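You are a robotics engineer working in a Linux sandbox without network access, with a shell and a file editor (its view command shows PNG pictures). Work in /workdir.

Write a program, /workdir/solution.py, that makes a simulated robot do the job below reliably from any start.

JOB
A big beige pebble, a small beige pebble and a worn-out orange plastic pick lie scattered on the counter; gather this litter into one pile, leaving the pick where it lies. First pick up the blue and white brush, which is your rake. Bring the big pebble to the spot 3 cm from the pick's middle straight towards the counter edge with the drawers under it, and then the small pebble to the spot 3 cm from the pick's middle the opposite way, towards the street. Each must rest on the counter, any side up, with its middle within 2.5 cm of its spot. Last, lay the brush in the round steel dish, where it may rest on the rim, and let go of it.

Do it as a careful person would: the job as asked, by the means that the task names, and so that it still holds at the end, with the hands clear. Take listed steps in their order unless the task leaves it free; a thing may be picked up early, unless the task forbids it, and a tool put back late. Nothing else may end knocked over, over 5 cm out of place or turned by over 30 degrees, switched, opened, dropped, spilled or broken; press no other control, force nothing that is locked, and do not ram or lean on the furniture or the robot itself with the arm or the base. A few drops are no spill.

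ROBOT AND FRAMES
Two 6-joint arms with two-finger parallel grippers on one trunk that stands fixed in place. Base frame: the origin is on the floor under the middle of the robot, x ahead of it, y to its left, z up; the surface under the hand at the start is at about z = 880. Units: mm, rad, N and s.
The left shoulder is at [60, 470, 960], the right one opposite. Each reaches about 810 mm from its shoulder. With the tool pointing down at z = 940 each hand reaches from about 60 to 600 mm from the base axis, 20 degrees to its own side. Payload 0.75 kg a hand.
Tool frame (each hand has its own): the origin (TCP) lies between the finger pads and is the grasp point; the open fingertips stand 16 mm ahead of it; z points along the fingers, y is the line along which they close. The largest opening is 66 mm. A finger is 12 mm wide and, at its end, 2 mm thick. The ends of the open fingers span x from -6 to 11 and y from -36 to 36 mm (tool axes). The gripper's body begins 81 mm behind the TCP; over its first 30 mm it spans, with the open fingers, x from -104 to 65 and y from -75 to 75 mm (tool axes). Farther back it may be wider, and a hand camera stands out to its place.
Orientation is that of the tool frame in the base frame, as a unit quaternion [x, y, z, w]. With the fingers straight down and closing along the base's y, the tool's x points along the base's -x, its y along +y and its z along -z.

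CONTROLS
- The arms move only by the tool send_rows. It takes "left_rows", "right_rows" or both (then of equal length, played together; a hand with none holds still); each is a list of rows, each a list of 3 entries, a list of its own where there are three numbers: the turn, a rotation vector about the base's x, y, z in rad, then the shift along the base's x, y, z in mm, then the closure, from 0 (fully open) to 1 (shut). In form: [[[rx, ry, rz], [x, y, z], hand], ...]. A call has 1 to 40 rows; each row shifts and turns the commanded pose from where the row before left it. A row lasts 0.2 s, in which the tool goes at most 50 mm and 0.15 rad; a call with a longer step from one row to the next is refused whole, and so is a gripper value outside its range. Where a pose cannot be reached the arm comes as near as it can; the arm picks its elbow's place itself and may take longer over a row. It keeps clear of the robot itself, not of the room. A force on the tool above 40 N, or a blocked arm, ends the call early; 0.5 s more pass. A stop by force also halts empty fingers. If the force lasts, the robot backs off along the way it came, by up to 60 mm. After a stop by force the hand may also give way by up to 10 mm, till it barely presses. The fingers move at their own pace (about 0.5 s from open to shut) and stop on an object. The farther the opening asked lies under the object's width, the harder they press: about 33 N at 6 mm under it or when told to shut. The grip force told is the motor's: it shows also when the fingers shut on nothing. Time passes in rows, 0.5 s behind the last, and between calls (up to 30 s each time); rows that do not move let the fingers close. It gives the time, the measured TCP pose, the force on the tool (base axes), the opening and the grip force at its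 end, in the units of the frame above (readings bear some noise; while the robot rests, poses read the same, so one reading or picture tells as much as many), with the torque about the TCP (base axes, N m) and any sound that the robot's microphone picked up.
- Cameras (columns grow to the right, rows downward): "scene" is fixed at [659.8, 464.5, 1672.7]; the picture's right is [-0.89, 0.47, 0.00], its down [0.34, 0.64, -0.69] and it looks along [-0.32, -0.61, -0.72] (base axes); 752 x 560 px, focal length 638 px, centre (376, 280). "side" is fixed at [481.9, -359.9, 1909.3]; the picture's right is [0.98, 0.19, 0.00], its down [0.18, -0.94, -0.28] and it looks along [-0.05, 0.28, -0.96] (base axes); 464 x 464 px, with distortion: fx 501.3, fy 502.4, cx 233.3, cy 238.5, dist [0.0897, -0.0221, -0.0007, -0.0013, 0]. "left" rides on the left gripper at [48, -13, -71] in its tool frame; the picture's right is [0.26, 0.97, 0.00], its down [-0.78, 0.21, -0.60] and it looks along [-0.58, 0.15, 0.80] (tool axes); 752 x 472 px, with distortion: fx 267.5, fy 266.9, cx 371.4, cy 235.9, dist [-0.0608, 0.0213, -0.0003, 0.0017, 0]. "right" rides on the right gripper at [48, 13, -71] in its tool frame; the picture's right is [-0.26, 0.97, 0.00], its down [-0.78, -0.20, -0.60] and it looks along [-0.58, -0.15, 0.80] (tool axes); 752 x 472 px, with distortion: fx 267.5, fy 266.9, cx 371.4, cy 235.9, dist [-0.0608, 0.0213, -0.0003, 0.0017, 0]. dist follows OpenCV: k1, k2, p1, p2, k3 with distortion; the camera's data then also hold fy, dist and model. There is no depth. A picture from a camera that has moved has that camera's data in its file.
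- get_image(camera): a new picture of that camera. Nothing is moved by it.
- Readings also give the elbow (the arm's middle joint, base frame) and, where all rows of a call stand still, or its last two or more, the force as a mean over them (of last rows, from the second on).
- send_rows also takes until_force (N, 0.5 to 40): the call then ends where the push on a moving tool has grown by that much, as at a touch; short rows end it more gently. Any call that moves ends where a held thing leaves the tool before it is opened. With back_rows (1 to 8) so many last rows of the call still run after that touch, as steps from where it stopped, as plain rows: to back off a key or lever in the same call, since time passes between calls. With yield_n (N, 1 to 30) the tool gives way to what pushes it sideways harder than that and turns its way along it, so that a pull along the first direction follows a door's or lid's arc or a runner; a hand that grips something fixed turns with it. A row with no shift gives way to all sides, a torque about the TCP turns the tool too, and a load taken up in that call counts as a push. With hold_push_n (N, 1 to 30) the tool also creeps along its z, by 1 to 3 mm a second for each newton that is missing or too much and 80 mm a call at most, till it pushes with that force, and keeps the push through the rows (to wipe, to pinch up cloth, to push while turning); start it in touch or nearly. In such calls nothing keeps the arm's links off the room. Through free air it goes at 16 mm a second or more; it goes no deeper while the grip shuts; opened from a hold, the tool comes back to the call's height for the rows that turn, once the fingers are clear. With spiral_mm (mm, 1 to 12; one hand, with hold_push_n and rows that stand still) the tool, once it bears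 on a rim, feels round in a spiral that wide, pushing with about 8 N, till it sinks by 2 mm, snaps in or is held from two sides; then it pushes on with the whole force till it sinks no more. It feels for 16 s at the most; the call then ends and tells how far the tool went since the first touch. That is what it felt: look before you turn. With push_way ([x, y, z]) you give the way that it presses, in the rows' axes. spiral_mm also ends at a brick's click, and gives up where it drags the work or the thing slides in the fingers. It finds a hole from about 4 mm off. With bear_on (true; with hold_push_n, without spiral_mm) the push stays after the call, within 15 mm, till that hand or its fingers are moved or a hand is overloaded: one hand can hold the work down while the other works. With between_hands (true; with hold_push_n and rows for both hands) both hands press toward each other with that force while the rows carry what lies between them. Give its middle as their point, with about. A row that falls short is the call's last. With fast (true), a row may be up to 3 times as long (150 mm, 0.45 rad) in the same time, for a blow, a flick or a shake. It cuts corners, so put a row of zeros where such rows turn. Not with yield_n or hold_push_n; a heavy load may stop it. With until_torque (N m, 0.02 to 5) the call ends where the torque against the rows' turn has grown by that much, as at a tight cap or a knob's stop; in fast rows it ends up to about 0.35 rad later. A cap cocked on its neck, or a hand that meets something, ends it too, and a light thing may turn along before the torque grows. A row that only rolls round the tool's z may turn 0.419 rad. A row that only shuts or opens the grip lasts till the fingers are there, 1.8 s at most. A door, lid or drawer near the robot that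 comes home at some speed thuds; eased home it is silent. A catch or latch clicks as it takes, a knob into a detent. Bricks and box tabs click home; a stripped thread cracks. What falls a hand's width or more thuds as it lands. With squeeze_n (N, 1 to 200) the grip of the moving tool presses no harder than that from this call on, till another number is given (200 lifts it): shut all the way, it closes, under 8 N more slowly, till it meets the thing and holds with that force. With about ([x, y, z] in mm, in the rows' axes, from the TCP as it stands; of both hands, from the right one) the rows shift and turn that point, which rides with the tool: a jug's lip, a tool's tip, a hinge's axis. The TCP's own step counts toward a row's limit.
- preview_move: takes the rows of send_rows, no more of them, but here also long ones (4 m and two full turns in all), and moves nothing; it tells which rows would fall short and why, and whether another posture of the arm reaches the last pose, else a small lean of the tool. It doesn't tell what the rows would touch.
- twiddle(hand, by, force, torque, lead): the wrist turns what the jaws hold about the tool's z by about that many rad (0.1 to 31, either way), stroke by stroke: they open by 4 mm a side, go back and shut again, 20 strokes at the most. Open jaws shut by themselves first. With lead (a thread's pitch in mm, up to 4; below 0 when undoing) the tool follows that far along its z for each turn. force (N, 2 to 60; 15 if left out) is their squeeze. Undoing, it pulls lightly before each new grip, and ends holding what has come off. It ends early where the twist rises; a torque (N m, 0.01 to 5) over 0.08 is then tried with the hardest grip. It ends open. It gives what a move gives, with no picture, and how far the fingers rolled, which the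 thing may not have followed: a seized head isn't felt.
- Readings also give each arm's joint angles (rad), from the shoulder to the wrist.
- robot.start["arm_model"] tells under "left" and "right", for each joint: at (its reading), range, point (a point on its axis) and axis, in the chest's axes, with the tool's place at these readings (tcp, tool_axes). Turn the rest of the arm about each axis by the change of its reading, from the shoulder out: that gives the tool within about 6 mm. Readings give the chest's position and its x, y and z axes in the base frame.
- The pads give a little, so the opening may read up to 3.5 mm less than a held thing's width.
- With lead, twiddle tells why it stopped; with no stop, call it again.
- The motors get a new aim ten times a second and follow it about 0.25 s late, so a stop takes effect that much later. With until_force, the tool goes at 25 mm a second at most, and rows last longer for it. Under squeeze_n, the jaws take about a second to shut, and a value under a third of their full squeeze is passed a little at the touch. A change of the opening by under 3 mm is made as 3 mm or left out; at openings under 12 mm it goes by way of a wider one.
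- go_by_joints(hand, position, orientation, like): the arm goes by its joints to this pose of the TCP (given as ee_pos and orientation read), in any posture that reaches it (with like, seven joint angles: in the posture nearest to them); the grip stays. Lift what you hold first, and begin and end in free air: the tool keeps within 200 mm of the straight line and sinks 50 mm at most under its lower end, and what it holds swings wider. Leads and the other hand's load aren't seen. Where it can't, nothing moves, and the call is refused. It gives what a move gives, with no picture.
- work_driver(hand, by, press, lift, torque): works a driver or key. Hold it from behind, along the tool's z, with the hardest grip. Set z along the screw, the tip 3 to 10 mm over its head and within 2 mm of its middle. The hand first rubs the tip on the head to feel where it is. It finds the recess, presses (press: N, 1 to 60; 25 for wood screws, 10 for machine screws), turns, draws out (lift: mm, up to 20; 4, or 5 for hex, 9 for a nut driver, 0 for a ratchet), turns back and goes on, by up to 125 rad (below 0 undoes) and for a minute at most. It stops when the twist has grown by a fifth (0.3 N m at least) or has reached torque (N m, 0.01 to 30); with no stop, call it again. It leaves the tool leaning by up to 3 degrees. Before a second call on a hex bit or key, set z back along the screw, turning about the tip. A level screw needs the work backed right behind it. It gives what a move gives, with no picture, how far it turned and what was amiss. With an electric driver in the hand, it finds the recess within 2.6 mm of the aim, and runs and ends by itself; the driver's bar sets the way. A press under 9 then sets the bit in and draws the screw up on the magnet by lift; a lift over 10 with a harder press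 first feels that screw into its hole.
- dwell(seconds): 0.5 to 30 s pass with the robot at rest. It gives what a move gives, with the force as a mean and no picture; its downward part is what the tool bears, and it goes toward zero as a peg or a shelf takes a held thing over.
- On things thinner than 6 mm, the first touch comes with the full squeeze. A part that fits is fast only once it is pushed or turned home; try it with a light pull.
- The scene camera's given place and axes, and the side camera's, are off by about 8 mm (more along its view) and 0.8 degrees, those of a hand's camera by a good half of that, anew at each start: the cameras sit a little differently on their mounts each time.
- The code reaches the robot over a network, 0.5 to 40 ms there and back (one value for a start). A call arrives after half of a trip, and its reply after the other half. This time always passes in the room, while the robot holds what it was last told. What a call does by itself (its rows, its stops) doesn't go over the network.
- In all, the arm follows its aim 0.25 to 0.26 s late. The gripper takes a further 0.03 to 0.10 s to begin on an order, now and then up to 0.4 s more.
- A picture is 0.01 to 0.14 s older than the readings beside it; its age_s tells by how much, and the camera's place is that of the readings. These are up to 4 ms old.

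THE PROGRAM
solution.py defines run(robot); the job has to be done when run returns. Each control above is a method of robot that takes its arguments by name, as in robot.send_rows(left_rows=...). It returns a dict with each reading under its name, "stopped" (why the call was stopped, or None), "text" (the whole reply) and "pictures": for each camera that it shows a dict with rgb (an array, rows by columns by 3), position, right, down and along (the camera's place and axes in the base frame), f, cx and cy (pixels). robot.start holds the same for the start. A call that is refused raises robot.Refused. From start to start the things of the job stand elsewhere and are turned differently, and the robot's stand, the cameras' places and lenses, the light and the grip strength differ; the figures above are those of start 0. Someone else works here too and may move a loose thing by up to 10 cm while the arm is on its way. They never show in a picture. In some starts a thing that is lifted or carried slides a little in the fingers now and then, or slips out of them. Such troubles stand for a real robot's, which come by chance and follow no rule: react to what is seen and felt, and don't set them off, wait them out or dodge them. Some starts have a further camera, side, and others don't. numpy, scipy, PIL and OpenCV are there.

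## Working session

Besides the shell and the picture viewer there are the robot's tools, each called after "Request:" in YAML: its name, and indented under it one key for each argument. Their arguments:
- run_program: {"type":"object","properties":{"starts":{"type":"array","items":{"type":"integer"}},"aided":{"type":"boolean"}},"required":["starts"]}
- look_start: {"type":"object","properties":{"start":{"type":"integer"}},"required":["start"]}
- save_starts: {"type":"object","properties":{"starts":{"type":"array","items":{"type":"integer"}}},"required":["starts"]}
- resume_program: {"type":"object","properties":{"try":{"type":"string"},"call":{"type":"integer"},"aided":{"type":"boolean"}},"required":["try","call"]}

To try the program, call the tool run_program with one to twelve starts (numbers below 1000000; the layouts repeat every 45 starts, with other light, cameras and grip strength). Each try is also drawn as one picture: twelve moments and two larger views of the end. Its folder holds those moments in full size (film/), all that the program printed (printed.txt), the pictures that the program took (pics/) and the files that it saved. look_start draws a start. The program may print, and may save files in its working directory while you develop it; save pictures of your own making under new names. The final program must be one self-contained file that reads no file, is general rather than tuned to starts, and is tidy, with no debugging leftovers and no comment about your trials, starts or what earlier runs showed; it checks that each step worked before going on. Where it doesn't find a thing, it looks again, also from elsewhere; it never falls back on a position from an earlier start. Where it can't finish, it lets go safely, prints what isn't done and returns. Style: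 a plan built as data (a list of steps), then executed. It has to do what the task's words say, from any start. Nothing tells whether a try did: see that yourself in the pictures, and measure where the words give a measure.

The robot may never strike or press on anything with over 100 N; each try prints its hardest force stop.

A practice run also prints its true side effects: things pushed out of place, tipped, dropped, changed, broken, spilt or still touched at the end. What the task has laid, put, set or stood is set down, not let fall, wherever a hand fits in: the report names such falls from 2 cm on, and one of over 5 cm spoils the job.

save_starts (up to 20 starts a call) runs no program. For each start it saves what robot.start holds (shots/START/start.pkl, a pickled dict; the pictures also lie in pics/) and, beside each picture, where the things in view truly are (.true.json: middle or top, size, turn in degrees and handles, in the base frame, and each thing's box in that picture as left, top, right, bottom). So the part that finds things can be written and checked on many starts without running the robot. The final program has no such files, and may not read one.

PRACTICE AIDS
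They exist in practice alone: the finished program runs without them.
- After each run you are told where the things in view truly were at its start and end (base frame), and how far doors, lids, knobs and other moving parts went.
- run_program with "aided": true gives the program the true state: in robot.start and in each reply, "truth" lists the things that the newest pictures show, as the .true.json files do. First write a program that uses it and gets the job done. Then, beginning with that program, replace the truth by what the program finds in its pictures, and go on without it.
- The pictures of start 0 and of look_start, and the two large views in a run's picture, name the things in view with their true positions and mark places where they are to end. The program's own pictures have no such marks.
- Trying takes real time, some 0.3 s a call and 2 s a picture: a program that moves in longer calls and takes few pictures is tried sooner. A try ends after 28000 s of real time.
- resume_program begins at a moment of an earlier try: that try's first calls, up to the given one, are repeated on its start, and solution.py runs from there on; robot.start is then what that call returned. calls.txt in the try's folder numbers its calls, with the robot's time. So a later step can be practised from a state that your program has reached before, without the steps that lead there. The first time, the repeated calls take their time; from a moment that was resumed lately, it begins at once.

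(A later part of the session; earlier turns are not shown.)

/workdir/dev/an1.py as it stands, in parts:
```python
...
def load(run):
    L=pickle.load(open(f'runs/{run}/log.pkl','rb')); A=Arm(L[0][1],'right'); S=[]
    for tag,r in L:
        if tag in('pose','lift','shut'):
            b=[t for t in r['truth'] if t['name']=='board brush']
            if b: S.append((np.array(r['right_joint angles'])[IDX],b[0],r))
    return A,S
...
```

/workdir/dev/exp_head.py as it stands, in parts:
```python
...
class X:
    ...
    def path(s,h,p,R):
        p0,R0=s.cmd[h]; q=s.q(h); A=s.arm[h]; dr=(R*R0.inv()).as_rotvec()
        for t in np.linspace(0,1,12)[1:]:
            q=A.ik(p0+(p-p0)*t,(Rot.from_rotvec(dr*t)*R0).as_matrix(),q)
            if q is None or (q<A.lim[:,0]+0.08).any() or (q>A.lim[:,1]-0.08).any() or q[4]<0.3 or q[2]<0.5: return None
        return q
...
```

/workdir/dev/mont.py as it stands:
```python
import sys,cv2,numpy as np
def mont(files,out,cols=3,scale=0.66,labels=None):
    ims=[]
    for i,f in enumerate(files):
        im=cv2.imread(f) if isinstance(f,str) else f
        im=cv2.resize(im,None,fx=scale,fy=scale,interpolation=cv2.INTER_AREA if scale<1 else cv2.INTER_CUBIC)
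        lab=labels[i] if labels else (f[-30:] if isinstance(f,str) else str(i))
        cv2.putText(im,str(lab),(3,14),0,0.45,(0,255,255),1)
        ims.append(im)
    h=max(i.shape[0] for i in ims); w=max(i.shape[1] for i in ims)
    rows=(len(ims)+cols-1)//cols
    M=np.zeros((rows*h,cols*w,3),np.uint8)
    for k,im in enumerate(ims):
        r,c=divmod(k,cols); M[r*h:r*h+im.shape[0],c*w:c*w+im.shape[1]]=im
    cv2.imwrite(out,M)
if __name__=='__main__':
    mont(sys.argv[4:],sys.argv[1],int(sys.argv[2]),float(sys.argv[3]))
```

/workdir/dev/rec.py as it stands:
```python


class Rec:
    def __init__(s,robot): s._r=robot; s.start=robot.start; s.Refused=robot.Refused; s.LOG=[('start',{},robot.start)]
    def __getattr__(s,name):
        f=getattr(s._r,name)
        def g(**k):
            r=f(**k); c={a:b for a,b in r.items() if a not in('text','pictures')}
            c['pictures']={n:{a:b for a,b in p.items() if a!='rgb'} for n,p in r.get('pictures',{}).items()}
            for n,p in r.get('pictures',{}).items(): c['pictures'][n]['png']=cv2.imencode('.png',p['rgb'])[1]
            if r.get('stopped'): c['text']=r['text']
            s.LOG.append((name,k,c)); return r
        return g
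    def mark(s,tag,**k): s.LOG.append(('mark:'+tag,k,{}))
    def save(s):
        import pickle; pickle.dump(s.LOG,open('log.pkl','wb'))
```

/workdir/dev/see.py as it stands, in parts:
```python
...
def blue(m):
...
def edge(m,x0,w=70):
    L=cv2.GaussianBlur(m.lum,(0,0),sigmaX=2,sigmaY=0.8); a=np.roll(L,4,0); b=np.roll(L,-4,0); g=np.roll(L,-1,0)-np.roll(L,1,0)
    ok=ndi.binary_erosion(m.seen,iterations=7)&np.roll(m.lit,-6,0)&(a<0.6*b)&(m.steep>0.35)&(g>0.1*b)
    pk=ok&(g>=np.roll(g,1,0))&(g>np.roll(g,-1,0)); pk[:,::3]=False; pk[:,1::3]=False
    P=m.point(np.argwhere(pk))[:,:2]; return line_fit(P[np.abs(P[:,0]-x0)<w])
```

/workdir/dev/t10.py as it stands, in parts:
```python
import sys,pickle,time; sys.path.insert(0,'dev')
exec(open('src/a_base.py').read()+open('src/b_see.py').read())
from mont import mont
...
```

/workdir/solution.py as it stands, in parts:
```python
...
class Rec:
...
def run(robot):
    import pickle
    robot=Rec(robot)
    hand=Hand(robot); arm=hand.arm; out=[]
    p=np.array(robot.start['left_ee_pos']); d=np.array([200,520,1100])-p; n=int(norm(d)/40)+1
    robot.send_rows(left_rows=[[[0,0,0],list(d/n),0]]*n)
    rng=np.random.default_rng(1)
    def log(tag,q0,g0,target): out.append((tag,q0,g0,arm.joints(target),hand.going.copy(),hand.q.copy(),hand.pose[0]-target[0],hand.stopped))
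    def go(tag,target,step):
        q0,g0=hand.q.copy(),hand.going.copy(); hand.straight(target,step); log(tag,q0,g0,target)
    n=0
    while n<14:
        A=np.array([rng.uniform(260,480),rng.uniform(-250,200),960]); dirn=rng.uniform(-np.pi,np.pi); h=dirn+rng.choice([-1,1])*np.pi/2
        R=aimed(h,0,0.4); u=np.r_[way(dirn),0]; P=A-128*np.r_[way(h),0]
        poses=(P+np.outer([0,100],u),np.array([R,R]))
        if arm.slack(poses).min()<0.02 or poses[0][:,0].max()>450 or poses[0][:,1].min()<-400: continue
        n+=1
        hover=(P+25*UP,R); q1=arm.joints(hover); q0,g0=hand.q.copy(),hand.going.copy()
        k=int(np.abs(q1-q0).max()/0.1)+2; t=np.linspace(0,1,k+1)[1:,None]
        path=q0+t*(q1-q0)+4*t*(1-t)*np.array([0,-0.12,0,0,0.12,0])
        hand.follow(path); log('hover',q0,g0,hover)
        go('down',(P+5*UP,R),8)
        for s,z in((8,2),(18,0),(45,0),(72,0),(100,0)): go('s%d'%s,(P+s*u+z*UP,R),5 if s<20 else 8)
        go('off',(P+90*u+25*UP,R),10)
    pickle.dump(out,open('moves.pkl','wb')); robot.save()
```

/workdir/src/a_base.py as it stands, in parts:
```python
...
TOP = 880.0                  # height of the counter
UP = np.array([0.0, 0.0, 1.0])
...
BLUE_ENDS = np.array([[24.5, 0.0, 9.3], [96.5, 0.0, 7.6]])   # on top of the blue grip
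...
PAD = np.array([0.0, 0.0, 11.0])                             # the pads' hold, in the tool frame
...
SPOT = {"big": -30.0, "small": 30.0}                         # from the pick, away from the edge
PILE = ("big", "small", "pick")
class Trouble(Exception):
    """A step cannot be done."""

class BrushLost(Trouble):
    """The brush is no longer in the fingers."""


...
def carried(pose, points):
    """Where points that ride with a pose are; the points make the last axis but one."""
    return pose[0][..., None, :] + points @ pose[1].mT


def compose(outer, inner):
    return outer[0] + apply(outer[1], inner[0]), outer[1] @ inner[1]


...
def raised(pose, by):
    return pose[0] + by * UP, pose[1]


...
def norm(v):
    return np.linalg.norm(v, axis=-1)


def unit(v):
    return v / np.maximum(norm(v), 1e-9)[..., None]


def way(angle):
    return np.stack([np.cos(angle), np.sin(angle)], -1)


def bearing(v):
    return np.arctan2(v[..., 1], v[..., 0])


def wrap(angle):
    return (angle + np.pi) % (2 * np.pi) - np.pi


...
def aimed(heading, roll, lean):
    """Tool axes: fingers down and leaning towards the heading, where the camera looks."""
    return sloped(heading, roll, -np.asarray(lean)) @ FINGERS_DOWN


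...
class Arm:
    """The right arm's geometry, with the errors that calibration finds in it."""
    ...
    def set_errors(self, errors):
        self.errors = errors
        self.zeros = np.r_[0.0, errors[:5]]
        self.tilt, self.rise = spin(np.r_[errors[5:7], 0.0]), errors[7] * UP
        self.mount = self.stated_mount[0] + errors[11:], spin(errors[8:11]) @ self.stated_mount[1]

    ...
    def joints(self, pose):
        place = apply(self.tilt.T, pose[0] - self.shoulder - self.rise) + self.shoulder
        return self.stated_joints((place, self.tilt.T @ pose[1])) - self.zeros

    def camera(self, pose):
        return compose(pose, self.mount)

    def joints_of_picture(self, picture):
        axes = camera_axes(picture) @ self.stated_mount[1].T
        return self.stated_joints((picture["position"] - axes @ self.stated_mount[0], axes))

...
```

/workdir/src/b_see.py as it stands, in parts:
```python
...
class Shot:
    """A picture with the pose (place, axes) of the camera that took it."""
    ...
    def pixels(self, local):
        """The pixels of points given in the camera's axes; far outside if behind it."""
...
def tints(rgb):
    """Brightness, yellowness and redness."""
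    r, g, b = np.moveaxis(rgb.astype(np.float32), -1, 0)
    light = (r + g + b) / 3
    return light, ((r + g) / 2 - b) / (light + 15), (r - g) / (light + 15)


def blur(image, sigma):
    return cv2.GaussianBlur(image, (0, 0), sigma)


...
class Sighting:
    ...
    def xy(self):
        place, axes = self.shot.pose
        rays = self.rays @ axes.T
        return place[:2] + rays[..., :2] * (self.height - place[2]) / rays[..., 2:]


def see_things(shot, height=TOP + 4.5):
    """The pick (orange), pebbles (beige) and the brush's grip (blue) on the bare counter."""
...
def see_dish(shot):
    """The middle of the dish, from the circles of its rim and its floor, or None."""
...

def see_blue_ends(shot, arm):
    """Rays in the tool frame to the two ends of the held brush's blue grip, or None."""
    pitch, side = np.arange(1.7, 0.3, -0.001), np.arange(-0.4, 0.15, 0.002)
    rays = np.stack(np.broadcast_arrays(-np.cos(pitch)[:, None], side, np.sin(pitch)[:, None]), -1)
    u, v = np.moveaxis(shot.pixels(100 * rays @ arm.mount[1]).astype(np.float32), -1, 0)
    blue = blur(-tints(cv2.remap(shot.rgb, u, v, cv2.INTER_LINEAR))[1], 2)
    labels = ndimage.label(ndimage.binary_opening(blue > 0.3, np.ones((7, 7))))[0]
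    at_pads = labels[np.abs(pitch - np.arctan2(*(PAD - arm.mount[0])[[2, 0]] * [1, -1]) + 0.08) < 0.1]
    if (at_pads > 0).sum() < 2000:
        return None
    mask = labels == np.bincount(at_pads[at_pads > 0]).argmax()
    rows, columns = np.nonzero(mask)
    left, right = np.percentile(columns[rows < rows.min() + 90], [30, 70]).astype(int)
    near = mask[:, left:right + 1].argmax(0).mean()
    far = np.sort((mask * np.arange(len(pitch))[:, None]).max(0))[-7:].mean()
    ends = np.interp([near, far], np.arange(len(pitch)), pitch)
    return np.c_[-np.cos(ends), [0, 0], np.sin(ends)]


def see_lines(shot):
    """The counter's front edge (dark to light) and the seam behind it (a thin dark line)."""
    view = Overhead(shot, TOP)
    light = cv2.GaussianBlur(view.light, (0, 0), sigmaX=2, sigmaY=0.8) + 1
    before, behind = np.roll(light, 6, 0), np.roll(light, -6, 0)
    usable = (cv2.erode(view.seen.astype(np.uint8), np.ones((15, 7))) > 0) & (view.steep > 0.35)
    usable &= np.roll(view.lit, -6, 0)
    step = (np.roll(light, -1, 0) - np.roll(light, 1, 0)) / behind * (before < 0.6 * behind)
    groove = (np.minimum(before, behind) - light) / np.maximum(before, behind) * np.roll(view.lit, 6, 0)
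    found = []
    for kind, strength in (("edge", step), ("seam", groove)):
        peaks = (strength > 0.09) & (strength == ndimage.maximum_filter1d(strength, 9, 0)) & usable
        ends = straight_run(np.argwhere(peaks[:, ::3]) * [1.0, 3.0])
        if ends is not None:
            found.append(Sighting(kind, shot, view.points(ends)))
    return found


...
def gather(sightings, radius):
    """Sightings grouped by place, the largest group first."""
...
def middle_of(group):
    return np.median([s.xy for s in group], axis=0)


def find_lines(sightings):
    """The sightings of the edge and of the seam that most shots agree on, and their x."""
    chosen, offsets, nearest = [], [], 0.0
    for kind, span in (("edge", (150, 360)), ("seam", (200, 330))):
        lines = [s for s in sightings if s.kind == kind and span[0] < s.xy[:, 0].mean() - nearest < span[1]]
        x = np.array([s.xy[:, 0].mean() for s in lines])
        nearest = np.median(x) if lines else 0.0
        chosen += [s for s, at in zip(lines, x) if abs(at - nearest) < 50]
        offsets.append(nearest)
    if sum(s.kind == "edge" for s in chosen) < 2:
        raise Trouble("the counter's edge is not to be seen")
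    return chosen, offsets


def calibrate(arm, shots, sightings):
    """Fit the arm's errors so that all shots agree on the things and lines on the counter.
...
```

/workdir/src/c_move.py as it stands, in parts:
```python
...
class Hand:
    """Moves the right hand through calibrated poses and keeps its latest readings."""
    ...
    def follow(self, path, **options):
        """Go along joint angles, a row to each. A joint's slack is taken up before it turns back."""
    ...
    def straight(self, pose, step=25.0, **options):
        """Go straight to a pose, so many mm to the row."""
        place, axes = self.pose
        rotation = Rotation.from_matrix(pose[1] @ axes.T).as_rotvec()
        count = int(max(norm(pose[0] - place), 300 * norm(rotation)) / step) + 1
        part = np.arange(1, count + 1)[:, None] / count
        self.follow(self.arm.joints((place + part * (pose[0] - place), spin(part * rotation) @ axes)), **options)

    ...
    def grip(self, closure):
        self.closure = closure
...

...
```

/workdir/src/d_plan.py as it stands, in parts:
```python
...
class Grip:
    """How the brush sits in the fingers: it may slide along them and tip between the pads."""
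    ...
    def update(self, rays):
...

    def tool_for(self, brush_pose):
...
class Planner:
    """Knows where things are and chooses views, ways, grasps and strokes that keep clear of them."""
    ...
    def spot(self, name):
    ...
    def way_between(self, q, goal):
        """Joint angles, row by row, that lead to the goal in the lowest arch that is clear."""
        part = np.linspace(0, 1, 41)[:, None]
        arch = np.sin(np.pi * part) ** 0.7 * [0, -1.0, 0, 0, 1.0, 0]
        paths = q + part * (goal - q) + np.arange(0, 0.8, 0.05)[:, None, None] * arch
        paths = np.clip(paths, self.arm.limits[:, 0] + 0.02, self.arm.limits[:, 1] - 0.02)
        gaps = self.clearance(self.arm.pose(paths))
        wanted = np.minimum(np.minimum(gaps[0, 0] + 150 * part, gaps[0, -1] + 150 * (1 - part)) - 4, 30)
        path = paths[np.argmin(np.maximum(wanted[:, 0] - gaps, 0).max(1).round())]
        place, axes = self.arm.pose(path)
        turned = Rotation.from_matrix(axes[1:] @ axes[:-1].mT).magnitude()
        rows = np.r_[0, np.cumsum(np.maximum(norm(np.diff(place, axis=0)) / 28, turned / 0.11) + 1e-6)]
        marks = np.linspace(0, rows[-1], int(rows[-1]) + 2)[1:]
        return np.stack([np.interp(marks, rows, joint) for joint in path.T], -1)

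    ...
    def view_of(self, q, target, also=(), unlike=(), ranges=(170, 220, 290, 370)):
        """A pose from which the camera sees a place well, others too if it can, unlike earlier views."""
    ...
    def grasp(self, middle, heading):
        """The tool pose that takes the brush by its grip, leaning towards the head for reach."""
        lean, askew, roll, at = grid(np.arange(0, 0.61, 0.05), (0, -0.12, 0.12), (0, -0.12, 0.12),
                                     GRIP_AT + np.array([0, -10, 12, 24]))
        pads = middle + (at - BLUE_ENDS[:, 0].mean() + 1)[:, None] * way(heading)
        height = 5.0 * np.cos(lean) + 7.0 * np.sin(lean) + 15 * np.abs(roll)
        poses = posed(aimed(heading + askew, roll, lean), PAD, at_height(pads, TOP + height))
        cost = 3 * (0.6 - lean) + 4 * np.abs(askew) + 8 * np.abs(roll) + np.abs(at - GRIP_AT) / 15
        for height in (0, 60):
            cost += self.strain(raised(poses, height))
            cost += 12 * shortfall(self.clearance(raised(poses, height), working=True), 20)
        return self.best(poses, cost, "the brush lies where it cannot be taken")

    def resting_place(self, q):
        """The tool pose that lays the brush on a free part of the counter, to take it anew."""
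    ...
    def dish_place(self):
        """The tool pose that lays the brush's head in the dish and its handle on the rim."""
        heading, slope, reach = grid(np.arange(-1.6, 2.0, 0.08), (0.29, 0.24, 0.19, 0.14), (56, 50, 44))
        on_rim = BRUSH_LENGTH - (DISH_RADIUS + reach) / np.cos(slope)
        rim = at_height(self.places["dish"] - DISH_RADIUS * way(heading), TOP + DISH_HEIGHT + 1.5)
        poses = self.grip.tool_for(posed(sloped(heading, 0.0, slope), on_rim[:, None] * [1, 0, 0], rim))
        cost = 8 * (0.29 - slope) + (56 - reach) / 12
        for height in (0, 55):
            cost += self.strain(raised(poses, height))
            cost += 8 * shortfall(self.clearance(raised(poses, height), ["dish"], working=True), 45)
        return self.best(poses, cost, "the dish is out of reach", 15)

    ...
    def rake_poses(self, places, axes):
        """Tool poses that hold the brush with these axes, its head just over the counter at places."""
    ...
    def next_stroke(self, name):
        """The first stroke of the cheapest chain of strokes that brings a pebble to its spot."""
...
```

```bash
cd /workdir && python3 - <<'E'
s=open('src/a_base.py').read()
s=s.replace('''class BrushLost(Trouble):
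    """The brush is no longer in the fingers."""''','''class Setback(Trouble):
    """A step has gone wrong and is worth another try."""''')
open('src/a_base.py','w').write(s)
s=open('src/d_plan.py').read()
s=s.replace("np.arange(0, 0.61, 0.05)","np.arange(0, 0.71, 0.05)").replace("3 * (0.6 - lean)","3 * (0.7 - lean)")
s=s.replace('''["dish"], working=True), 45)''','''["dish"], working=True), 30)''').replace("- 4, 30)","- 4, 44)")
open('src/d_plan.py','w').write(s)
E
cat > src/e_job.py <<'E'


# ------------------------------------------------------------------------------- the job

class Job:
    """The steps of the job. Each looks for itself whether it has worked."""

    ROUND = [(130, -380), (130, -190), (130, 0), (130, 150)]     # (depth, y) of places that cover the counter
    BACK_ROW = [(360, -220), (360, -220), (360, -80), (360, -360)]
    AJAR, SHUT = 0.3, 1.0

    def __init__(self, robot):
        self.robot, self.hand = robot, Hand(robot)
        self.arm = self.hand.arm
        self.planner = Planner(self.arm)
        self.places = self.planner.places
        self.brush_heading = 0.0

    # -- moving and looking

    def check(self):
        if self.planner.grip and self.hand.width < 5:
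            self.planner.grip = None
            raise Setback("the brush has slipped out of the fingers")
        if self.hand.stopped:
            raise Setback(f"the arm was stopped ({self.hand.stopped})")

    def travel(self, pose):
        self.hand.follow(self.planner.way_between(self.hand.q, self.arm.joints(pose)))
        self.check()

    def go(self, pose, step):
        self.hand.straight(pose, step)
        self.check()

    def look(self):
        """Take a picture, and note in it how the brush now sits in the fingers."""
        shot = self.hand.look()
        rays = see_blue_ends(shot, self.arm) if self.planner.grip else None
        if rays is not None:
            self.planner.grip.update(rays)
        return shot

    def view(self, target, **wishes):
        self.travel(self.planner.view_of(self.hand.q, target, **wishes))
        return self.look()

    def on_counter(self, depth, y):
        return np.array([self.planner.edge[0] + depth, y])

    def usable(self, sightings, kind):
        return [s for s in sightings if s.kind == kind and s.whole
                and -10 < self.planner.depth(s.xy) < Planner.WORK_DEPTH + 30 and -650 < s.xy[1] < 400]

    def note(self, name, group):
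        self.places[name] = middle_of(group)
        if name == "brush":
            self.brush_heading = bearing(np.mean([way(s.heading) for s in group], axis=0))

    def find(self, *names):
        """Look until these things have been seen. One that has moved must be seen twice in its new place."""
        kinds = {"big": "pebble", "small": "pebble", "pick": "pick"}
        if "brush" in names:
            kinds["brush"] = "brush"
        wanted, seen, strays, views, lead = list(names), set(), [], [], None
        for attempt in range(14):
            missing = [name for name in wanted if name not in seen]
            if not missing and (lead is None or attempt > 4):
                return
            if lead is None:
                lead = self.places[missing[0]] if attempt % 4 < 2 else self.on_counter(*self.ROUND[len(views) // 3 % 4])
            shot = self.view(lead, also=[self.places[name] for name in missing], unlike=views)
            views.append(shot.joints)
            sightings, lead = see_things(shot), None
            for kind in dict.fromkeys(kinds.values()):
                owners = [name for name in kinds if kinds[name] == kind]
                for sighting in self.usable(sightings, kind):
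                    name = min(owners, key=lambda name: norm(self.places[name] - sighting.xy))
                    if norm(self.places[name] - sighting.xy) < 22:
                        self.note(name, [sighting])
                        seen.add(name)
                        continue
                    strays.append(sighting)
                    wanted += owners
                    if sum(norm(s.xy - sighting.xy) < 8 for s in strays) < 2:
                        lead = sighting.xy
                lost = [name for name in owners if name not in seen]
                groups = [g for g in gather([s for s in strays if s.kind == kind], 8) if len(g) > 1][:len(lost)]
                if len(groups) == len(lost):
                    for name, group in zip(lost, sorted(groups, key=size_of, reverse=True)):
                        self.note(name, group)
                        seen.add(name)
        raise Trouble("not to be found: " + ", ".join(sorted(set(wanted) - seen)))

    def find_dish(self):
        """Look until two views agree on the dish, or one agrees with where it was."""
        found, views = [self.places["dish"]] if "dish" in self.places else [], []
        for attempt in range(8):
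            target = found[-1] if found and attempt % 4 < 3 else self.on_counter(*self.BACK_ROW[attempt % 4])
            shot = self.view(target, unlike=views, ranges=(260, 320, 380, 440))
            views.append(shot.joints)
            middle, strength = see_dish(shot)
            if strength > 0.3:
                if any(norm(middle - earlier) < 7 for earlier in found):
                    self.places["dish"] = middle
                    return
                found.append(middle)
        raise Trouble("the dish is not to be found")

    # -- the steps

    def park_left_hand(self):
        shift = np.array([200.0, 520.0, 1100.0]) - self.robot.start["left_ee_pos"]
        count = int(norm(shift) / 40) + 1
        reply = self.robot.send_rows(left_rows=[[[0.0] * 3, list(shift / count), 0.0]] * count)
        if reply["left_ee_pos"][1] < 350:
            raise Trouble("the left hand is stuck over the counter")

    def survey(self):
        """Look over the counter, calibrate the arm by what is seen, and note where things lie."""
        shots, sightings = [], []

        def add_view(target, **wishes):
            shots.append(self.view(target, also=[self.on_counter(0, target[1])],
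                                   unlike=[shot.joints for shot in shots], **wishes))
            sightings.extend(see_things(shots[-1]) + see_lines(shots[-1]))

        def groups():
            self.planner.edge, misfit = calibrate(self.arm, shots, sightings)
            pebbles, pick, brush = ([g for g in gather(self.usable(sightings, kind), 8) if len(g) > 1]
                                    for kind in ("pebble", "pick", "brush"))
            if misfit > 1.0 or len(pebbles) < 2 or not pick or not brush:
                raise Setback("not all things were seen on the counter")
            return dict(zip(("big", "small"), sorted(pebbles[:2], key=size_of, reverse=True)),
                        pick=pick[0], brush=brush[0])

        for depth, y in self.ROUND + self.ROUND[::-1]:
            add_view(self.on_counter(depth, y), ranges=(290, 350))
        self.planner.headroom = 30.0
        for group in list(groups().values())[::-1] + list(groups().values()):
            add_view(middle_of(group))
        for name, group in groups().items():
            self.note(name, group)
        self.planner.headroom = 0.0
        self.find_dish()

    def take_brush(self):
        """Have the brush well in hand; if it has slid too far, lay it down and take it anew."""
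        if self.planner.grip:
            if 20 < self.planner.grip.at < 80 and 0.3 < self.planner.grip.lean < 0.9:
                return
            self.lay_down(self.planner.resting_place(self.hand.q))
        self.hand.grip(self.AJAR)
        self.find("brush")
        pose = self.planner.grasp(self.places["brush"], self.brush_heading)
        self.travel(raised(pose, 60))
        seen = [s for s in see_things(self.look()) if s.kind == "brush"]
        if not any(norm(s.xy - self.places["brush"]) < 6 and abs(wrap(s.heading - self.brush_heading)) < 0.12
                   for s in seen):
            raise Setback("the brush is no longer under the hand")
        for height, step in ((18, 15), (6, 6), (0.5, 3)):
            self.go(raised(pose, height), step)
        self.hand.grip(self.SHUT)
        place, axes = self.hand.pose
        rays = see_blue_ends(self.hand.look(), self.arm)
        if rays is None or not 7 < self.hand.width < 18:
            self.hand.grip(self.AJAR)
            raise Setback("the fingers did not close on the brush")
        self.planner.grip = Grip(self.arm.mount[0], rays, np.arctan2(-axes[2, 0], -axes[2, 2]),
                                 (place + axes @ PAD)[2] - TOP)
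        self.go(raised(pose, 45), 10)
        self.take_brush()

    def lay_down(self, pose):
        """Lower the brush to where it rests, let go of it and lift the hand."""
        brush = compose(pose, self.planner.grip.pose)
        self.travel(raised(pose, 55))
        self.look()
        pose = self.planner.grip.tool_for(brush)
        for height, step in ((14, 12), (5, 5), (0, 3)):
            self.go(raised(pose, height), step)
        self.planner.grip = None
        self.places["brush"] = carried(brush, BLUE_ENDS).mean(0)[:2]
        self.hand.grip(0.72)
        self.hand.grip(0.5)
        self.hand.shift(55 * UP, 10)

    def rake(self, name):
        """Rake a pebble to its spot, stroke by stroke, with a look before each."""
        for count in range(30):
            self.take_brush()
            self.find(name, *[other for other in PILE if norm(self.places[other] - self.places[name]) < 190])
            if norm(self.places[name] - self.planner.spot(name)) < min(11 + 0.4 * count, 19):
                return
            axes, first, last, end = self.planner.next_stroke(name)
            self.sweep(axes, first, last)
            self.places[name] = end
        raise Trouble(f"the {name} pebble does not stay at its spot")

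    def sweep(self, axes, first, last):
        """Bring the brush's head down at one place, move it along the counter to another and lift it."""
        def pose(along, height):
            return raised(self.planner.rake_poses(first + along * unit(last - first), axes), height)

        length = norm(last - first)
        self.travel(pose(0, 24))
        self.look()
        self.go(pose(0, 5), 8)
        self.go(pose(4, 1.5), 4)
        self.go(pose(9, 0), 4)
        for along in np.linspace(9, length, 2 + int(length / 35))[1:]:
            self.go(pose(along, 0), 7)
        self.go(pose(length - 6, 4), 6)
        self.go(pose(length - 8, 26), 12)

    def check_pile(self):
        """Rake again what has been moved since."""
        for _ in range(3):
            self.find(*PILE)
            astray = [name for name in SPOT if norm(self.places[name] - self.planner.spot(name)) > 20]
            if not astray:
                return
            for name in astray:
                self.rake(name)
        raise Trouble("the pebbles do not stay at their spots")

    def put_brush_in_dish(self):
        self.take_brush()
        self.find_dish()
        self.lay_down(self.planner.dish_place())
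        self.hand.grip(0.0)
        self.view(self.places["dish"], ranges=(260, 320, 380, 440))

    def recover(self):
        """Get the hand clear after a setback."""
        if not self.planner.grip:
            self.hand.grip(self.AJAR)
        self.hand.shift(np.clip(TOP + 70 - self.hand.pose[0][2], 10, 60) * UP, 10)
        self.hand.stopped = None

    def give_up(self):
        """Lay the brush down, if it is held, and leave the hand open and clear."""
        try:
            self.recover()
            if self.planner.grip:
                self.lay_down(self.planner.resting_place(self.hand.q))
        except (Trouble, self.robot.Refused) as trouble:
            print(f"The brush could not be laid down: {trouble}.")


PLAN = [
    ("move the left hand aside", Job.park_left_hand, ()),
    ("find the things on the counter", Job.survey, ()),
    ("pick up the brush", Job.take_brush, ()),
    ("rake the big pebble to its spot", Job.rake, ("big",)),
    ("rake the small pebble to its spot", Job.rake, ("small",)),
    ("check the pile", Job.check_pile, ()),
    ("lay the brush in the dish", Job.put_brush_in_dish, ()),
]


def carry_out(job, action, arguments, tries=8):
    for _ in range(tries - 1):
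        try:
            return action(job, *arguments)
        except Setback as setback:
            print(f"Trying again: {setback}.")
            job.recover()
    return action(job, *arguments)


def run(robot):
    job = Job(robot)
    for done, (_, action, arguments) in enumerate(PLAN):
        try:
            carry_out(job, action, arguments)
        except (Trouble, robot.Refused) as trouble:
            job.give_up()
            print(f"Stopped: {trouble}. Not done: " + "; ".join(step[0] for step in PLAN[done:]) + ".")
            return
    print("Both pebbles lie by the pick and the brush lies in the dish.")
E
python3 - <<'E'
s=open('/workdir/src/b_see.py').read()
s=s.replace('''def find_lines(''','''def size_of(group):
    return np.median([s.size for s in group])


def find_lines(''')
open('/workdir/src/b_see.py','w').write(s)
E
cat > dev/tail.py <<'E'


_run=run
def _wrap(cls,name,show):
    f=getattr(cls,name)
    def g(self,*a,**k):
        r=f(self,*a,**k); REC.mark(name,**show(self,r,*a,**k)); return r
    setattr(cls,name,g)
def _state(j):
    g=j.planner.grip
    return dict(places={k:v.copy() for k,v in j.places.items()},errors=j.arm.errors.copy(),edge=j.planner.edge,grip=(g.lean,g.at,g.height,g.span) if g else None,heading=j.brush_heading,q=j.hand.q.copy())
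_wrap(Job,'look',lambda j,r:_state(j))
_wrap(Job,'find',lambda j,r,*n:dict(_state(j),names=n))
_wrap(Job,'find_dish',lambda j,r:_state(j))
_wrap(Job,'survey',lambda j,r:_state(j))
_wrap(Job,'go',lambda j,r,pose,step:dict(_state(j),target=pose))
_wrap(Job,'sweep',lambda j,r,axes,first,last:dict(_state(j),axes=axes,first=first,last=last))
_wrap(Job,'lay_down',lambda j,r,pose:_state(j))
_wrap(Planner,'next_stroke',lambda p,r,name:dict(name=name,start=p.places[name].copy(),end=r[3],axes=r[0]))
def run(robot):
    global REC
    REC=Rec(robot)
    try: _run(REC)
    finally: REC.save()
E
cat > dev/build.sh <<'E'
#!/bin/bash
cd /workdir
cat src/a_base.py src/b_see.py src/c_move.py src/d_plan.py src/e_job.py > dev/clean.py
if [ "$1" = final ]; then cp dev/clean.py solution.py; else cat dev/clean.py dev/rec.py dev/tail.py $1 > solution.py; fi
python3 -m py_compile solution.py && rm -rf __pycache__
E
chmod +x dev/build.sh; dev/build.sh; python3 - <<'E'
import sys,pickle,time; sys.path.insert(0,'/workdir/dev')
exec(open('/workdir/dev/clean.py').read())
np.set_printoptions(suppress=True,precision=2,linewidth=200)
for run_ in ['006_start1','006_start5']:
    L=pickle.load(open(f'/workdir/runs/{run_}/log.pkl','rb')); arm=Arm(L[0][1]); G=None
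    for tag,r in L:
        if tag=='pic':
            s=Shot(r['pictures']['right']); t=time.time(); rays=see_blue_ends(s,arm); t=time.time()-t
            if rays is None: print('none'); continue
            if G is None: G=Grip(arm.mount[0],rays,0.45,7.)
            G.update(rays); print(run_,'%.1f %.1f span %.1f t %.2f'%(np.degrees(G.lean),G.at,G.span,t))
for run_ in ['007_start2','007_start26']:
    L=pickle.load(open(f'/workdir/runs/{run_}/log.pkl','rb')); arm=Arm(L[0][1]); arm.set_errors(pickle.load(open(f'/workdir/dev/cal_{run_}.pkl','rb'))[0]); o=[]
    for tag,r in L:
        if tag=='pic' and 'right' in r['pictures']:
            p=r['pictures']['right']; s=Shot(p,arm.camera(arm.pose(arm.joints_of_picture(p)))); t=time.time(); c,v=see_dish(s); o.append('%d,%d:%.2f'%(*c,v))
    print(time.time()-t,' '.join(o))
E
cat runs/006_start1/printed.txt
```

```text
006_start1 25.8 35.4 span 42.2 t 0.08
006_start1 29.6 37.4 span 42.2 t 0.06
006_start1 35.1 34.6 span 42.2 t 0.05
006_start1 35.1 35.2 span 42.2 t 0.06
006_start1 27.6 39.1 span 42.2 t 0.06
none
none
none
006_start1 21.7 36.1 span 42.2 t 0.05
006_start1 23.4 36.6 span 42.2 t 0.05
006_start5 25.8 37.4 span 16.2 t 0.05
006_start5 -10.9 43.8 span 16.2 t 0.05
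006_start5 5.4 41.1 span 16.2 t 0.06
006_start5 15.8 43.4 span 16.2 t 0.05
006_start5 -11.4 43.2 span 16.2 t 0.06
none
006_start5 1.8 42.6 span 16.2 t 0.05
006_start5 11.1 43.1 span 16.2 t 0.05
006_start5 -13.1 42.8 span 16.2 t 0.05
006_start5 -10.5 45.0 span 16.2 t 0.05
0.290468692779541 648,-207:0.30 729,105:0.34 657,-203:0.60 659,-204:0.50 670,206:0.38 644,-205:0.58 654,-207:0.36 685,79:0.34 564,-396:0.42 277,-6:0.25 297,-179:0.37 656,-207:0.64 565,-395:0.41 649,-209:0.47 655,-208:0.53 219,-440:0.25 657,-213:0.56 368,-149:0.33 658,-207:0.58 428,-33:0.28 528,19:0.35 357,51:0.32 388,-34:0.29 514,95:0.28 654,-205:0.58 572,-388:0.40 649,172:0.40 578,-408:0.33 518,-544:0.35 660,-204:0.60 506,136:0.25 492,97:0.33 658,43:0.32 374,-3:0.29 160,286:0.32 201,-154:0.25 654,-202:0.45 654,-207:0.51 649,187:0.32 356,-142:0.35
0.31412458419799805 575,-205:0.51 628,42:0.31 579,-207:0.67 577,-208:0.62 577,-205:0.54 577,-205:0.59 578,-205:0.51 575,-208:0.42 576,-209:0.42 577,-206:0.82 232,-480:0.30 576,-209:0.61 574,-205:0.53 577,-205:0.29 575,-208:0.45 577,-206:0.58 577,-205:0.67 575,-207:0.79 574,-205:0.51 570,-214:0.53 377,-32:0.28 656,78:0.30 600,203:0.35 579,-206:0.40 496,69:0.28 581,-206:0.40 638,167:0.37 575,-207:0.66 577,-210:0.36 577,-209:0.55 579,-208:0.69 418,-20:0.36 701,-36:0.35 356,75:0.25 576,-207:0.81 573,-208:0.47 553,20:0.41 546,151:0.37 292,-146:0.28 160,274:0.32

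== 42 200 zt 899.4 f 32.8
lift 15 x-11 z22 a21 w13.9 |dwell 26 x-12 z23 a21 w13.7 |mv 30 x-11 z23 a22 w13.7 |mv 34 x-10 z23 a25 w13.7 |mv 38 x-11 z24 a24 w13.7 |mv 42 x-11 z24 a24 w13.7 |
== 57 200 zt 899.0 f 31.9
lift 60 x3 z16 a21 w14.0 |dwell 70 x3 z16 a20 w14.0 |mv 74 x3 z16 a20 w14.0 |mv 79 x3 z15 a22 w14.0 |mv 83 x4 z15 a20 w14.0 |mv 87 x3 z16 a20 w14.0 |
== 42 14 zt 899.6 f 12.3
lift 106 x-8 z23 a21 w14.0 |dwell 116 x-8 z23 a21 w14.0 |mv 120 x-8 z23 a20 w14.0 |mv 125 x-8 z24 a23 w14.0 |mv 129 x-7 z24 a26 w14.0 |mv 133 x-7 z24 a28 w14.0 |
== 57 14 zt 899.6 f 11.1
lift 152 x5 z16 a24 w14.6 |dwell 162 x5 z16 a24 w14.6 |mv 166 x6 z16 a23 w14.4 |mv 171 x7 z15 a31 w14.4 |mv 175 x9 z14 a34 w14.4 |mv 179 x12 z14 a40 w14.2 |
== 30 200 zt 899.2 f 33.2
lift 197 x-21 z29 a20 w13.3 |dwell 207 x-21 z28 a21 w13.3 |mv 212 x-20 z29 a22 w13.3 |mv 216 x-20 z29 a21 w13.3 |mv 220 x-20 z28 a22 w13.3 |mv 224 x-20 z28 a22 w13.3 |
```

```bash
cd /workdir && cat > dev/t12.py <<'E'
import sys,pickle,time; sys.path.insert(0,'/workdir/dev')
exec(open('/workdir/dev/clean.py').read())
from mont import mont
ims=[]
for run_ in ['006_start1','006_start5','005_start9','005_start1']:
    L=pickle.load(open(f'/workdir/runs/{run_}/log.pkl','rb')); arm=Arm(L[0][1]); 
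    P=[r['pictures']['right'] for tag,r in L if 'right' in r.get('pictures',{}) and tag!='start']
    for p in (P[0],P[5]) if '006' in run_ else (P[6],P[-3]):
        shot=Shot(p)
        pitch, side = np.arange(1.7, 0.3, -0.001), np.arange(-0.4, 0.15, 0.002)
        rays = np.stack(np.broadcast_arrays(-np.cos(pitch)[:, None], side, np.sin(pitch)[:, None]), -1)
        u, v = np.moveaxis(shot.pixels(100 * rays @ arm.mount[1]).astype(np.float32), -1, 0)
        im=cv2.remap(shot.rgb, u, v, cv2.INTER_LINEAR); b=blur(-tints(im)[1],2)
        ims.append(cv2.resize(np.hstack([(255*(im[...,::-1]/255.)**0.6).astype(np.uint8),cv2.applyColorMap(np.clip((b+0.25)*200,0,255).astype(np.uint8),cv2.COLORMAP_JET)]),None,fx=0.8,fy=0.35))
mont(ims,'view/blue.png',4,1)
E
python3 dev/t12.py
```

```text
(no output)
```

View /workdir/view/blue.png

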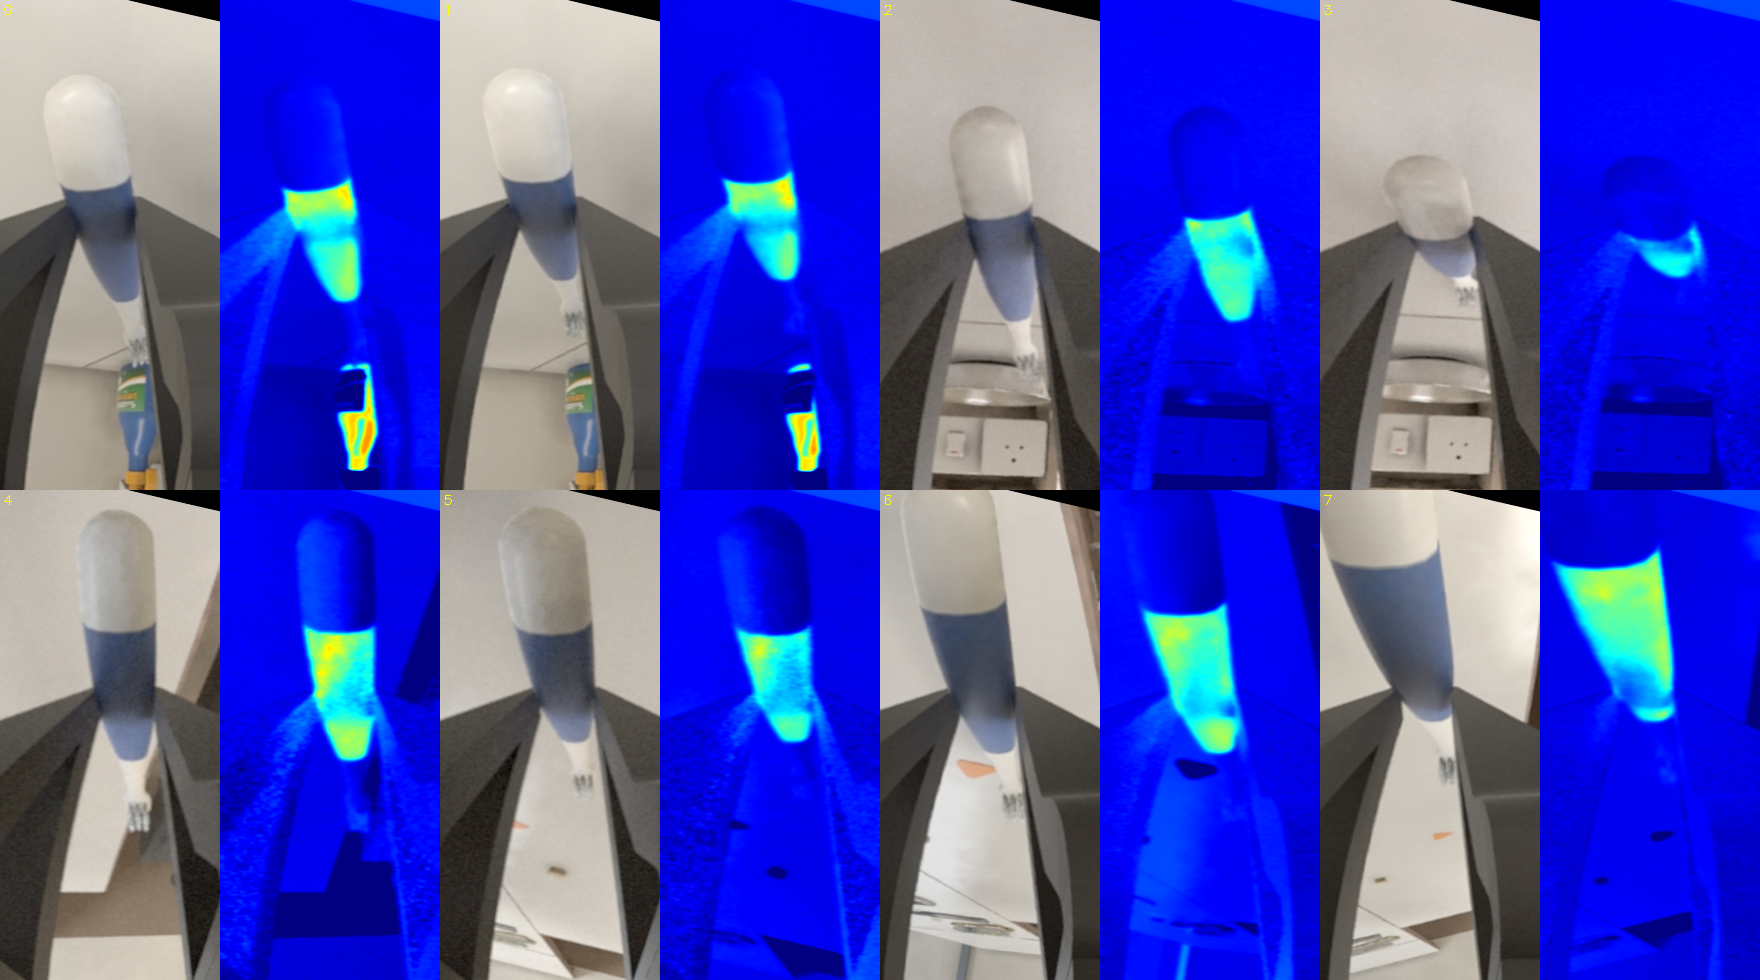

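```bash
cd /workdir && python3 - <<'E'
s=open('dev/t12.py').read()
s=s.replace("b=blur(-tints(im)[1],2)","f=im.astype(np.float32); l=f.mean(2); w=np.median(f[l>np.percentile(l,70)],0); f=f/w; b=blur(f[...,2]-(f[...,0]+f[...,1])/2,2)").replace("(b+0.25)*200","(b+0.05)*1000")
open('dev/t12.py','w').write(s)
E
python3 dev/t12.py
```

```text
(no output)
```

View /workdir/view/blue.png

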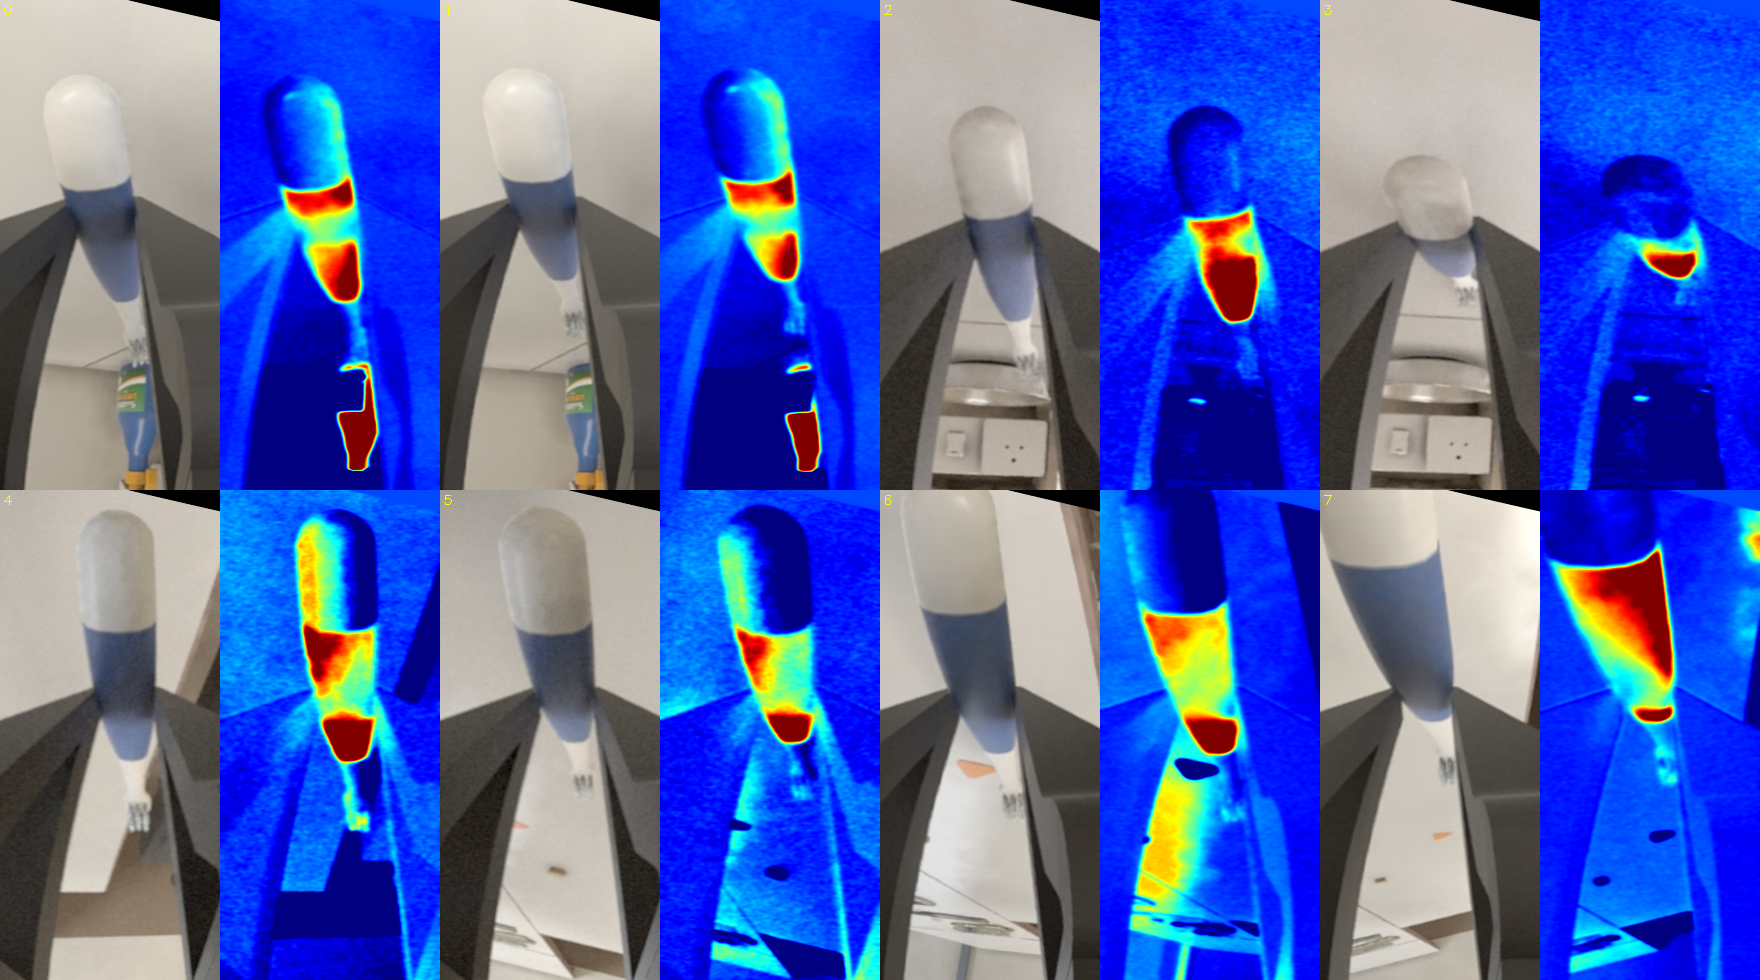

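```bash
cd /workdir && python3 - <<'E'
s=open('src/b_see.py').read()
old=s[s.index('def see_blue_ends('):s.index('def see_lines(')]
new='''def see_blue_ends(shot, mount, lean):
    """Rays in the tool frame to the two ends of the held brush's blue grip, or None.

    The colours are read along the top of a brush that has about this lean to the tool.
    """
    pitch = np.arange(1.7, 0.3, -0.001)
    rays = np.c_[-np.cos(pitch), 0 * pitch, np.sin(pitch)]
    drop = (aimed(0.0, 0.0, lean) @ (mount[0] - PAD))[2] - 2
    ridge = rays * (drop / np.maximum(np.sin(pitch - lean), drop / 150))[:, None]
    strip = ridge[:, None] + np.outer(np.linspace(-1.5, 1.5, 7) - mount[0][1], [0, 1, 0])
    u, v = np.moveaxis(shot.pixels(strip @ mount[1]).astype(np.float32), -1, 0)
    light = shot.rgb.mean(2)
    white = np.median(shot.rgb[light >= np.percentile(light, 75)], axis=0)
    colours = cv2.remap(shot.rgb, u, v, cv2.INTER_LINEAR).mean(1) / white
    red, green, blue = ndimage.gaussian_filter1d(colours, 3, axis=0).T
    blueness = (blue - (red + green) / 2) / ((red + green + blue) / 3 + 0.15)
    total = np.cumsum(np.clip(blueness - 0.15, -0.12, 0.03))
    far = np.argmax(total - np.minimum.accumulate(total))
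    near = np.argmin(total[:far + 1])
    if far - near < 70 or near < 45 or far > len(pitch) - 45:
        return None
    near += np.argmin(np.gradient(red)[near - 25:near + 25]) - 25
    far += np.argmax(np.gradient(red)[far - 25:far + 25]) - 25
    if red[near - 15] < 1.4 * red[near + 15] or red[far + 15] < 1.25 * red[far - 15]:
        return None
    return rays[[near, far]]


'''
open('src/b_see.py','w').write(s.replace(old,new))
s=open('src/e_job.py').read()
s=s.replace("rays = see_blue_ends(shot, self.arm) if self.planner.grip else None","grip = self.planner.grip\n        rays = see_blue_ends(shot, self.arm.mount, grip.lean) if grip else None").replace("            self.planner.grip.update(rays)","            grip.update(rays)")
s=s.replace('''        rays = see_blue_ends(self.hand.look(), self.arm)
''','''        lean = np.arctan2(-axes[2, 0], -axes[2, 2])
        rays = see_blue_ends(self.hand.look(), self.arm.mount, lean)
''').replace('''rays, np.arctan2(-axes[2, 0], -axes[2, 2]),
                                 (place + axes @ PAD)[2] - TOP)''','''rays, lean, (place + axes @ PAD)[2] - TOP)''').replace("strength > 0.3","strength > 0.45")
open('src/e_job.py','w').write(s)
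E
dev/build.sh; python3 - <<'E'
import sys,pickle,time; sys.path.insert(0,'/workdir/dev')
exec(open('/workdir/dev/clean.py').read())
np.set_printoptions(suppress=True,precision=2,linewidth=200)
for run_ in ['006_start1','006_start5','005_start1','005_start5','005_start9']:
    L=pickle.load(open(f'/workdir/runs/{run_}/log.pkl','rb')); arm=Arm(L[0][1]); G=None; o=''
    for tag,r in L:
        if tag=='pic' and 'right' in r['pictures']:
            s=Shot(r['pictures']['right']); rays=see_blue_ends(s,arm.mount,G.lean if G else 0.45)
            if rays is None: o+='none | '; continue
            if G is None: G=Grip(arm.mount[0],rays,0.45,7.); G.span=72
            G.update(rays); o+='%.1f %.1f | '%(np.degrees(G.lean),G.at)
    print(run_,o)
E
cat runs/006_start5/printed.txt
```

```text
006_start1 26.9 44.3 | 30.7 45.2 | 27.2 61.0 | 27.4 61.3 | 27.9 50.0 | 34.6 51.8 | 31.2 64.8 | 56.8 129.3 | 28.6 30.4 | 28.5 35.6 | 
006_start5 23.2 32.1 | 24.1 34.1 | 23.1 49.4 | 28.5 53.6 | 23.5 32.8 | 45.4 22.5 | 25.4 43.4 | 26.9 51.6 | 24.2 21.0 | 29.7 16.1 | 
005_start1 none | 28.3 63.1 | 29.3 65.6 | 29.3 65.6 | 29.2 65.5 | 30.1 65.9 | 35.9 70.0 | 35.7 69.9 | 41.1 75.0 | 41.2 75.3 | 43.9 78.7 | none | 55.9 122.1 | none | none | none | none | none | none | 
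005_start5 none | 23.6 55.0 | 22.9 52.6 | 23.1 52.7 | 22.9 52.6 | 24.8 53.7 | 29.3 56.4 | 29.1 56.4 | none | 46.9 83.0 | 52.4 96.4 | none | none | none | none | none | none | none | none | 
005_start9 none | none | none | 53.3 90.8 | none | none | 45.9 21.9 | 41.7 48.6 | none | none | none | none | none | none | none | none | none | none | none | 

== 42 200 zt 900.0 f 32.5
lift 14 x-12 z24 a19 w13.7 |dwell 25 x-12 z24 a19 w13.7 |mv 29 x-12 z25 a19 w13.7 |mv 33 x-12 z24 a19 w13.7 |mv 38 x-11 z24 a19 w13.7 |mv 42 x-12 z25 a19 w13.7 |
== 57 200 zt 900.1 f 33.0
lift 59 x2 z17 a21 w14.2 |dwell 70 x2 z17 a19 w14.2 |mv 74 x2 z17 a21 w14.2 |mv 78 x4 z16 a22 w13.9 |mv 82 x4 z17 a23 w13.9 |mv 86 x5 z16 a25 w13.9 |
== 42 14 zt 899.9 f 13.0
lift 105 x-12 z24 a20 w14.2 |dwell 116 x-13 z25 a19 w14.2 |mv 120 x-12 z24 a21 w14.2 |mv 124 x-12 z26 a28 w14.2 |mv 128 x-11 z27 a27 w14.2 |mv 133 x-9 z29 a39 w14.2 |
== 57 14 zt 899.9 f 11.4
lift 151 x2 z17 a19 w14.4 |dwell 162 x1 z17 a19 w14.4 |mv 166 x2 z17 a20 w14.4 |mv 170 x3 z17 a24 w14.4 |mv 174 x4 z18 a22 w14.4 |mv 178 x4 z18 a22 w14.4 |
== 30 200 zt 899.5 f 33.4
lift 196 x-23 z29 a19 w13.2 |dwell 206 x-22 z29 a20 w13.2 |mv 211 x-22 z29 a20 w13.2 |mv 215 x-24 z32 a24 w13.2 |mv 219 x-24 z32 a23 w13.2 |mv 224 x-24 z33 a25 w13.2 |
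```

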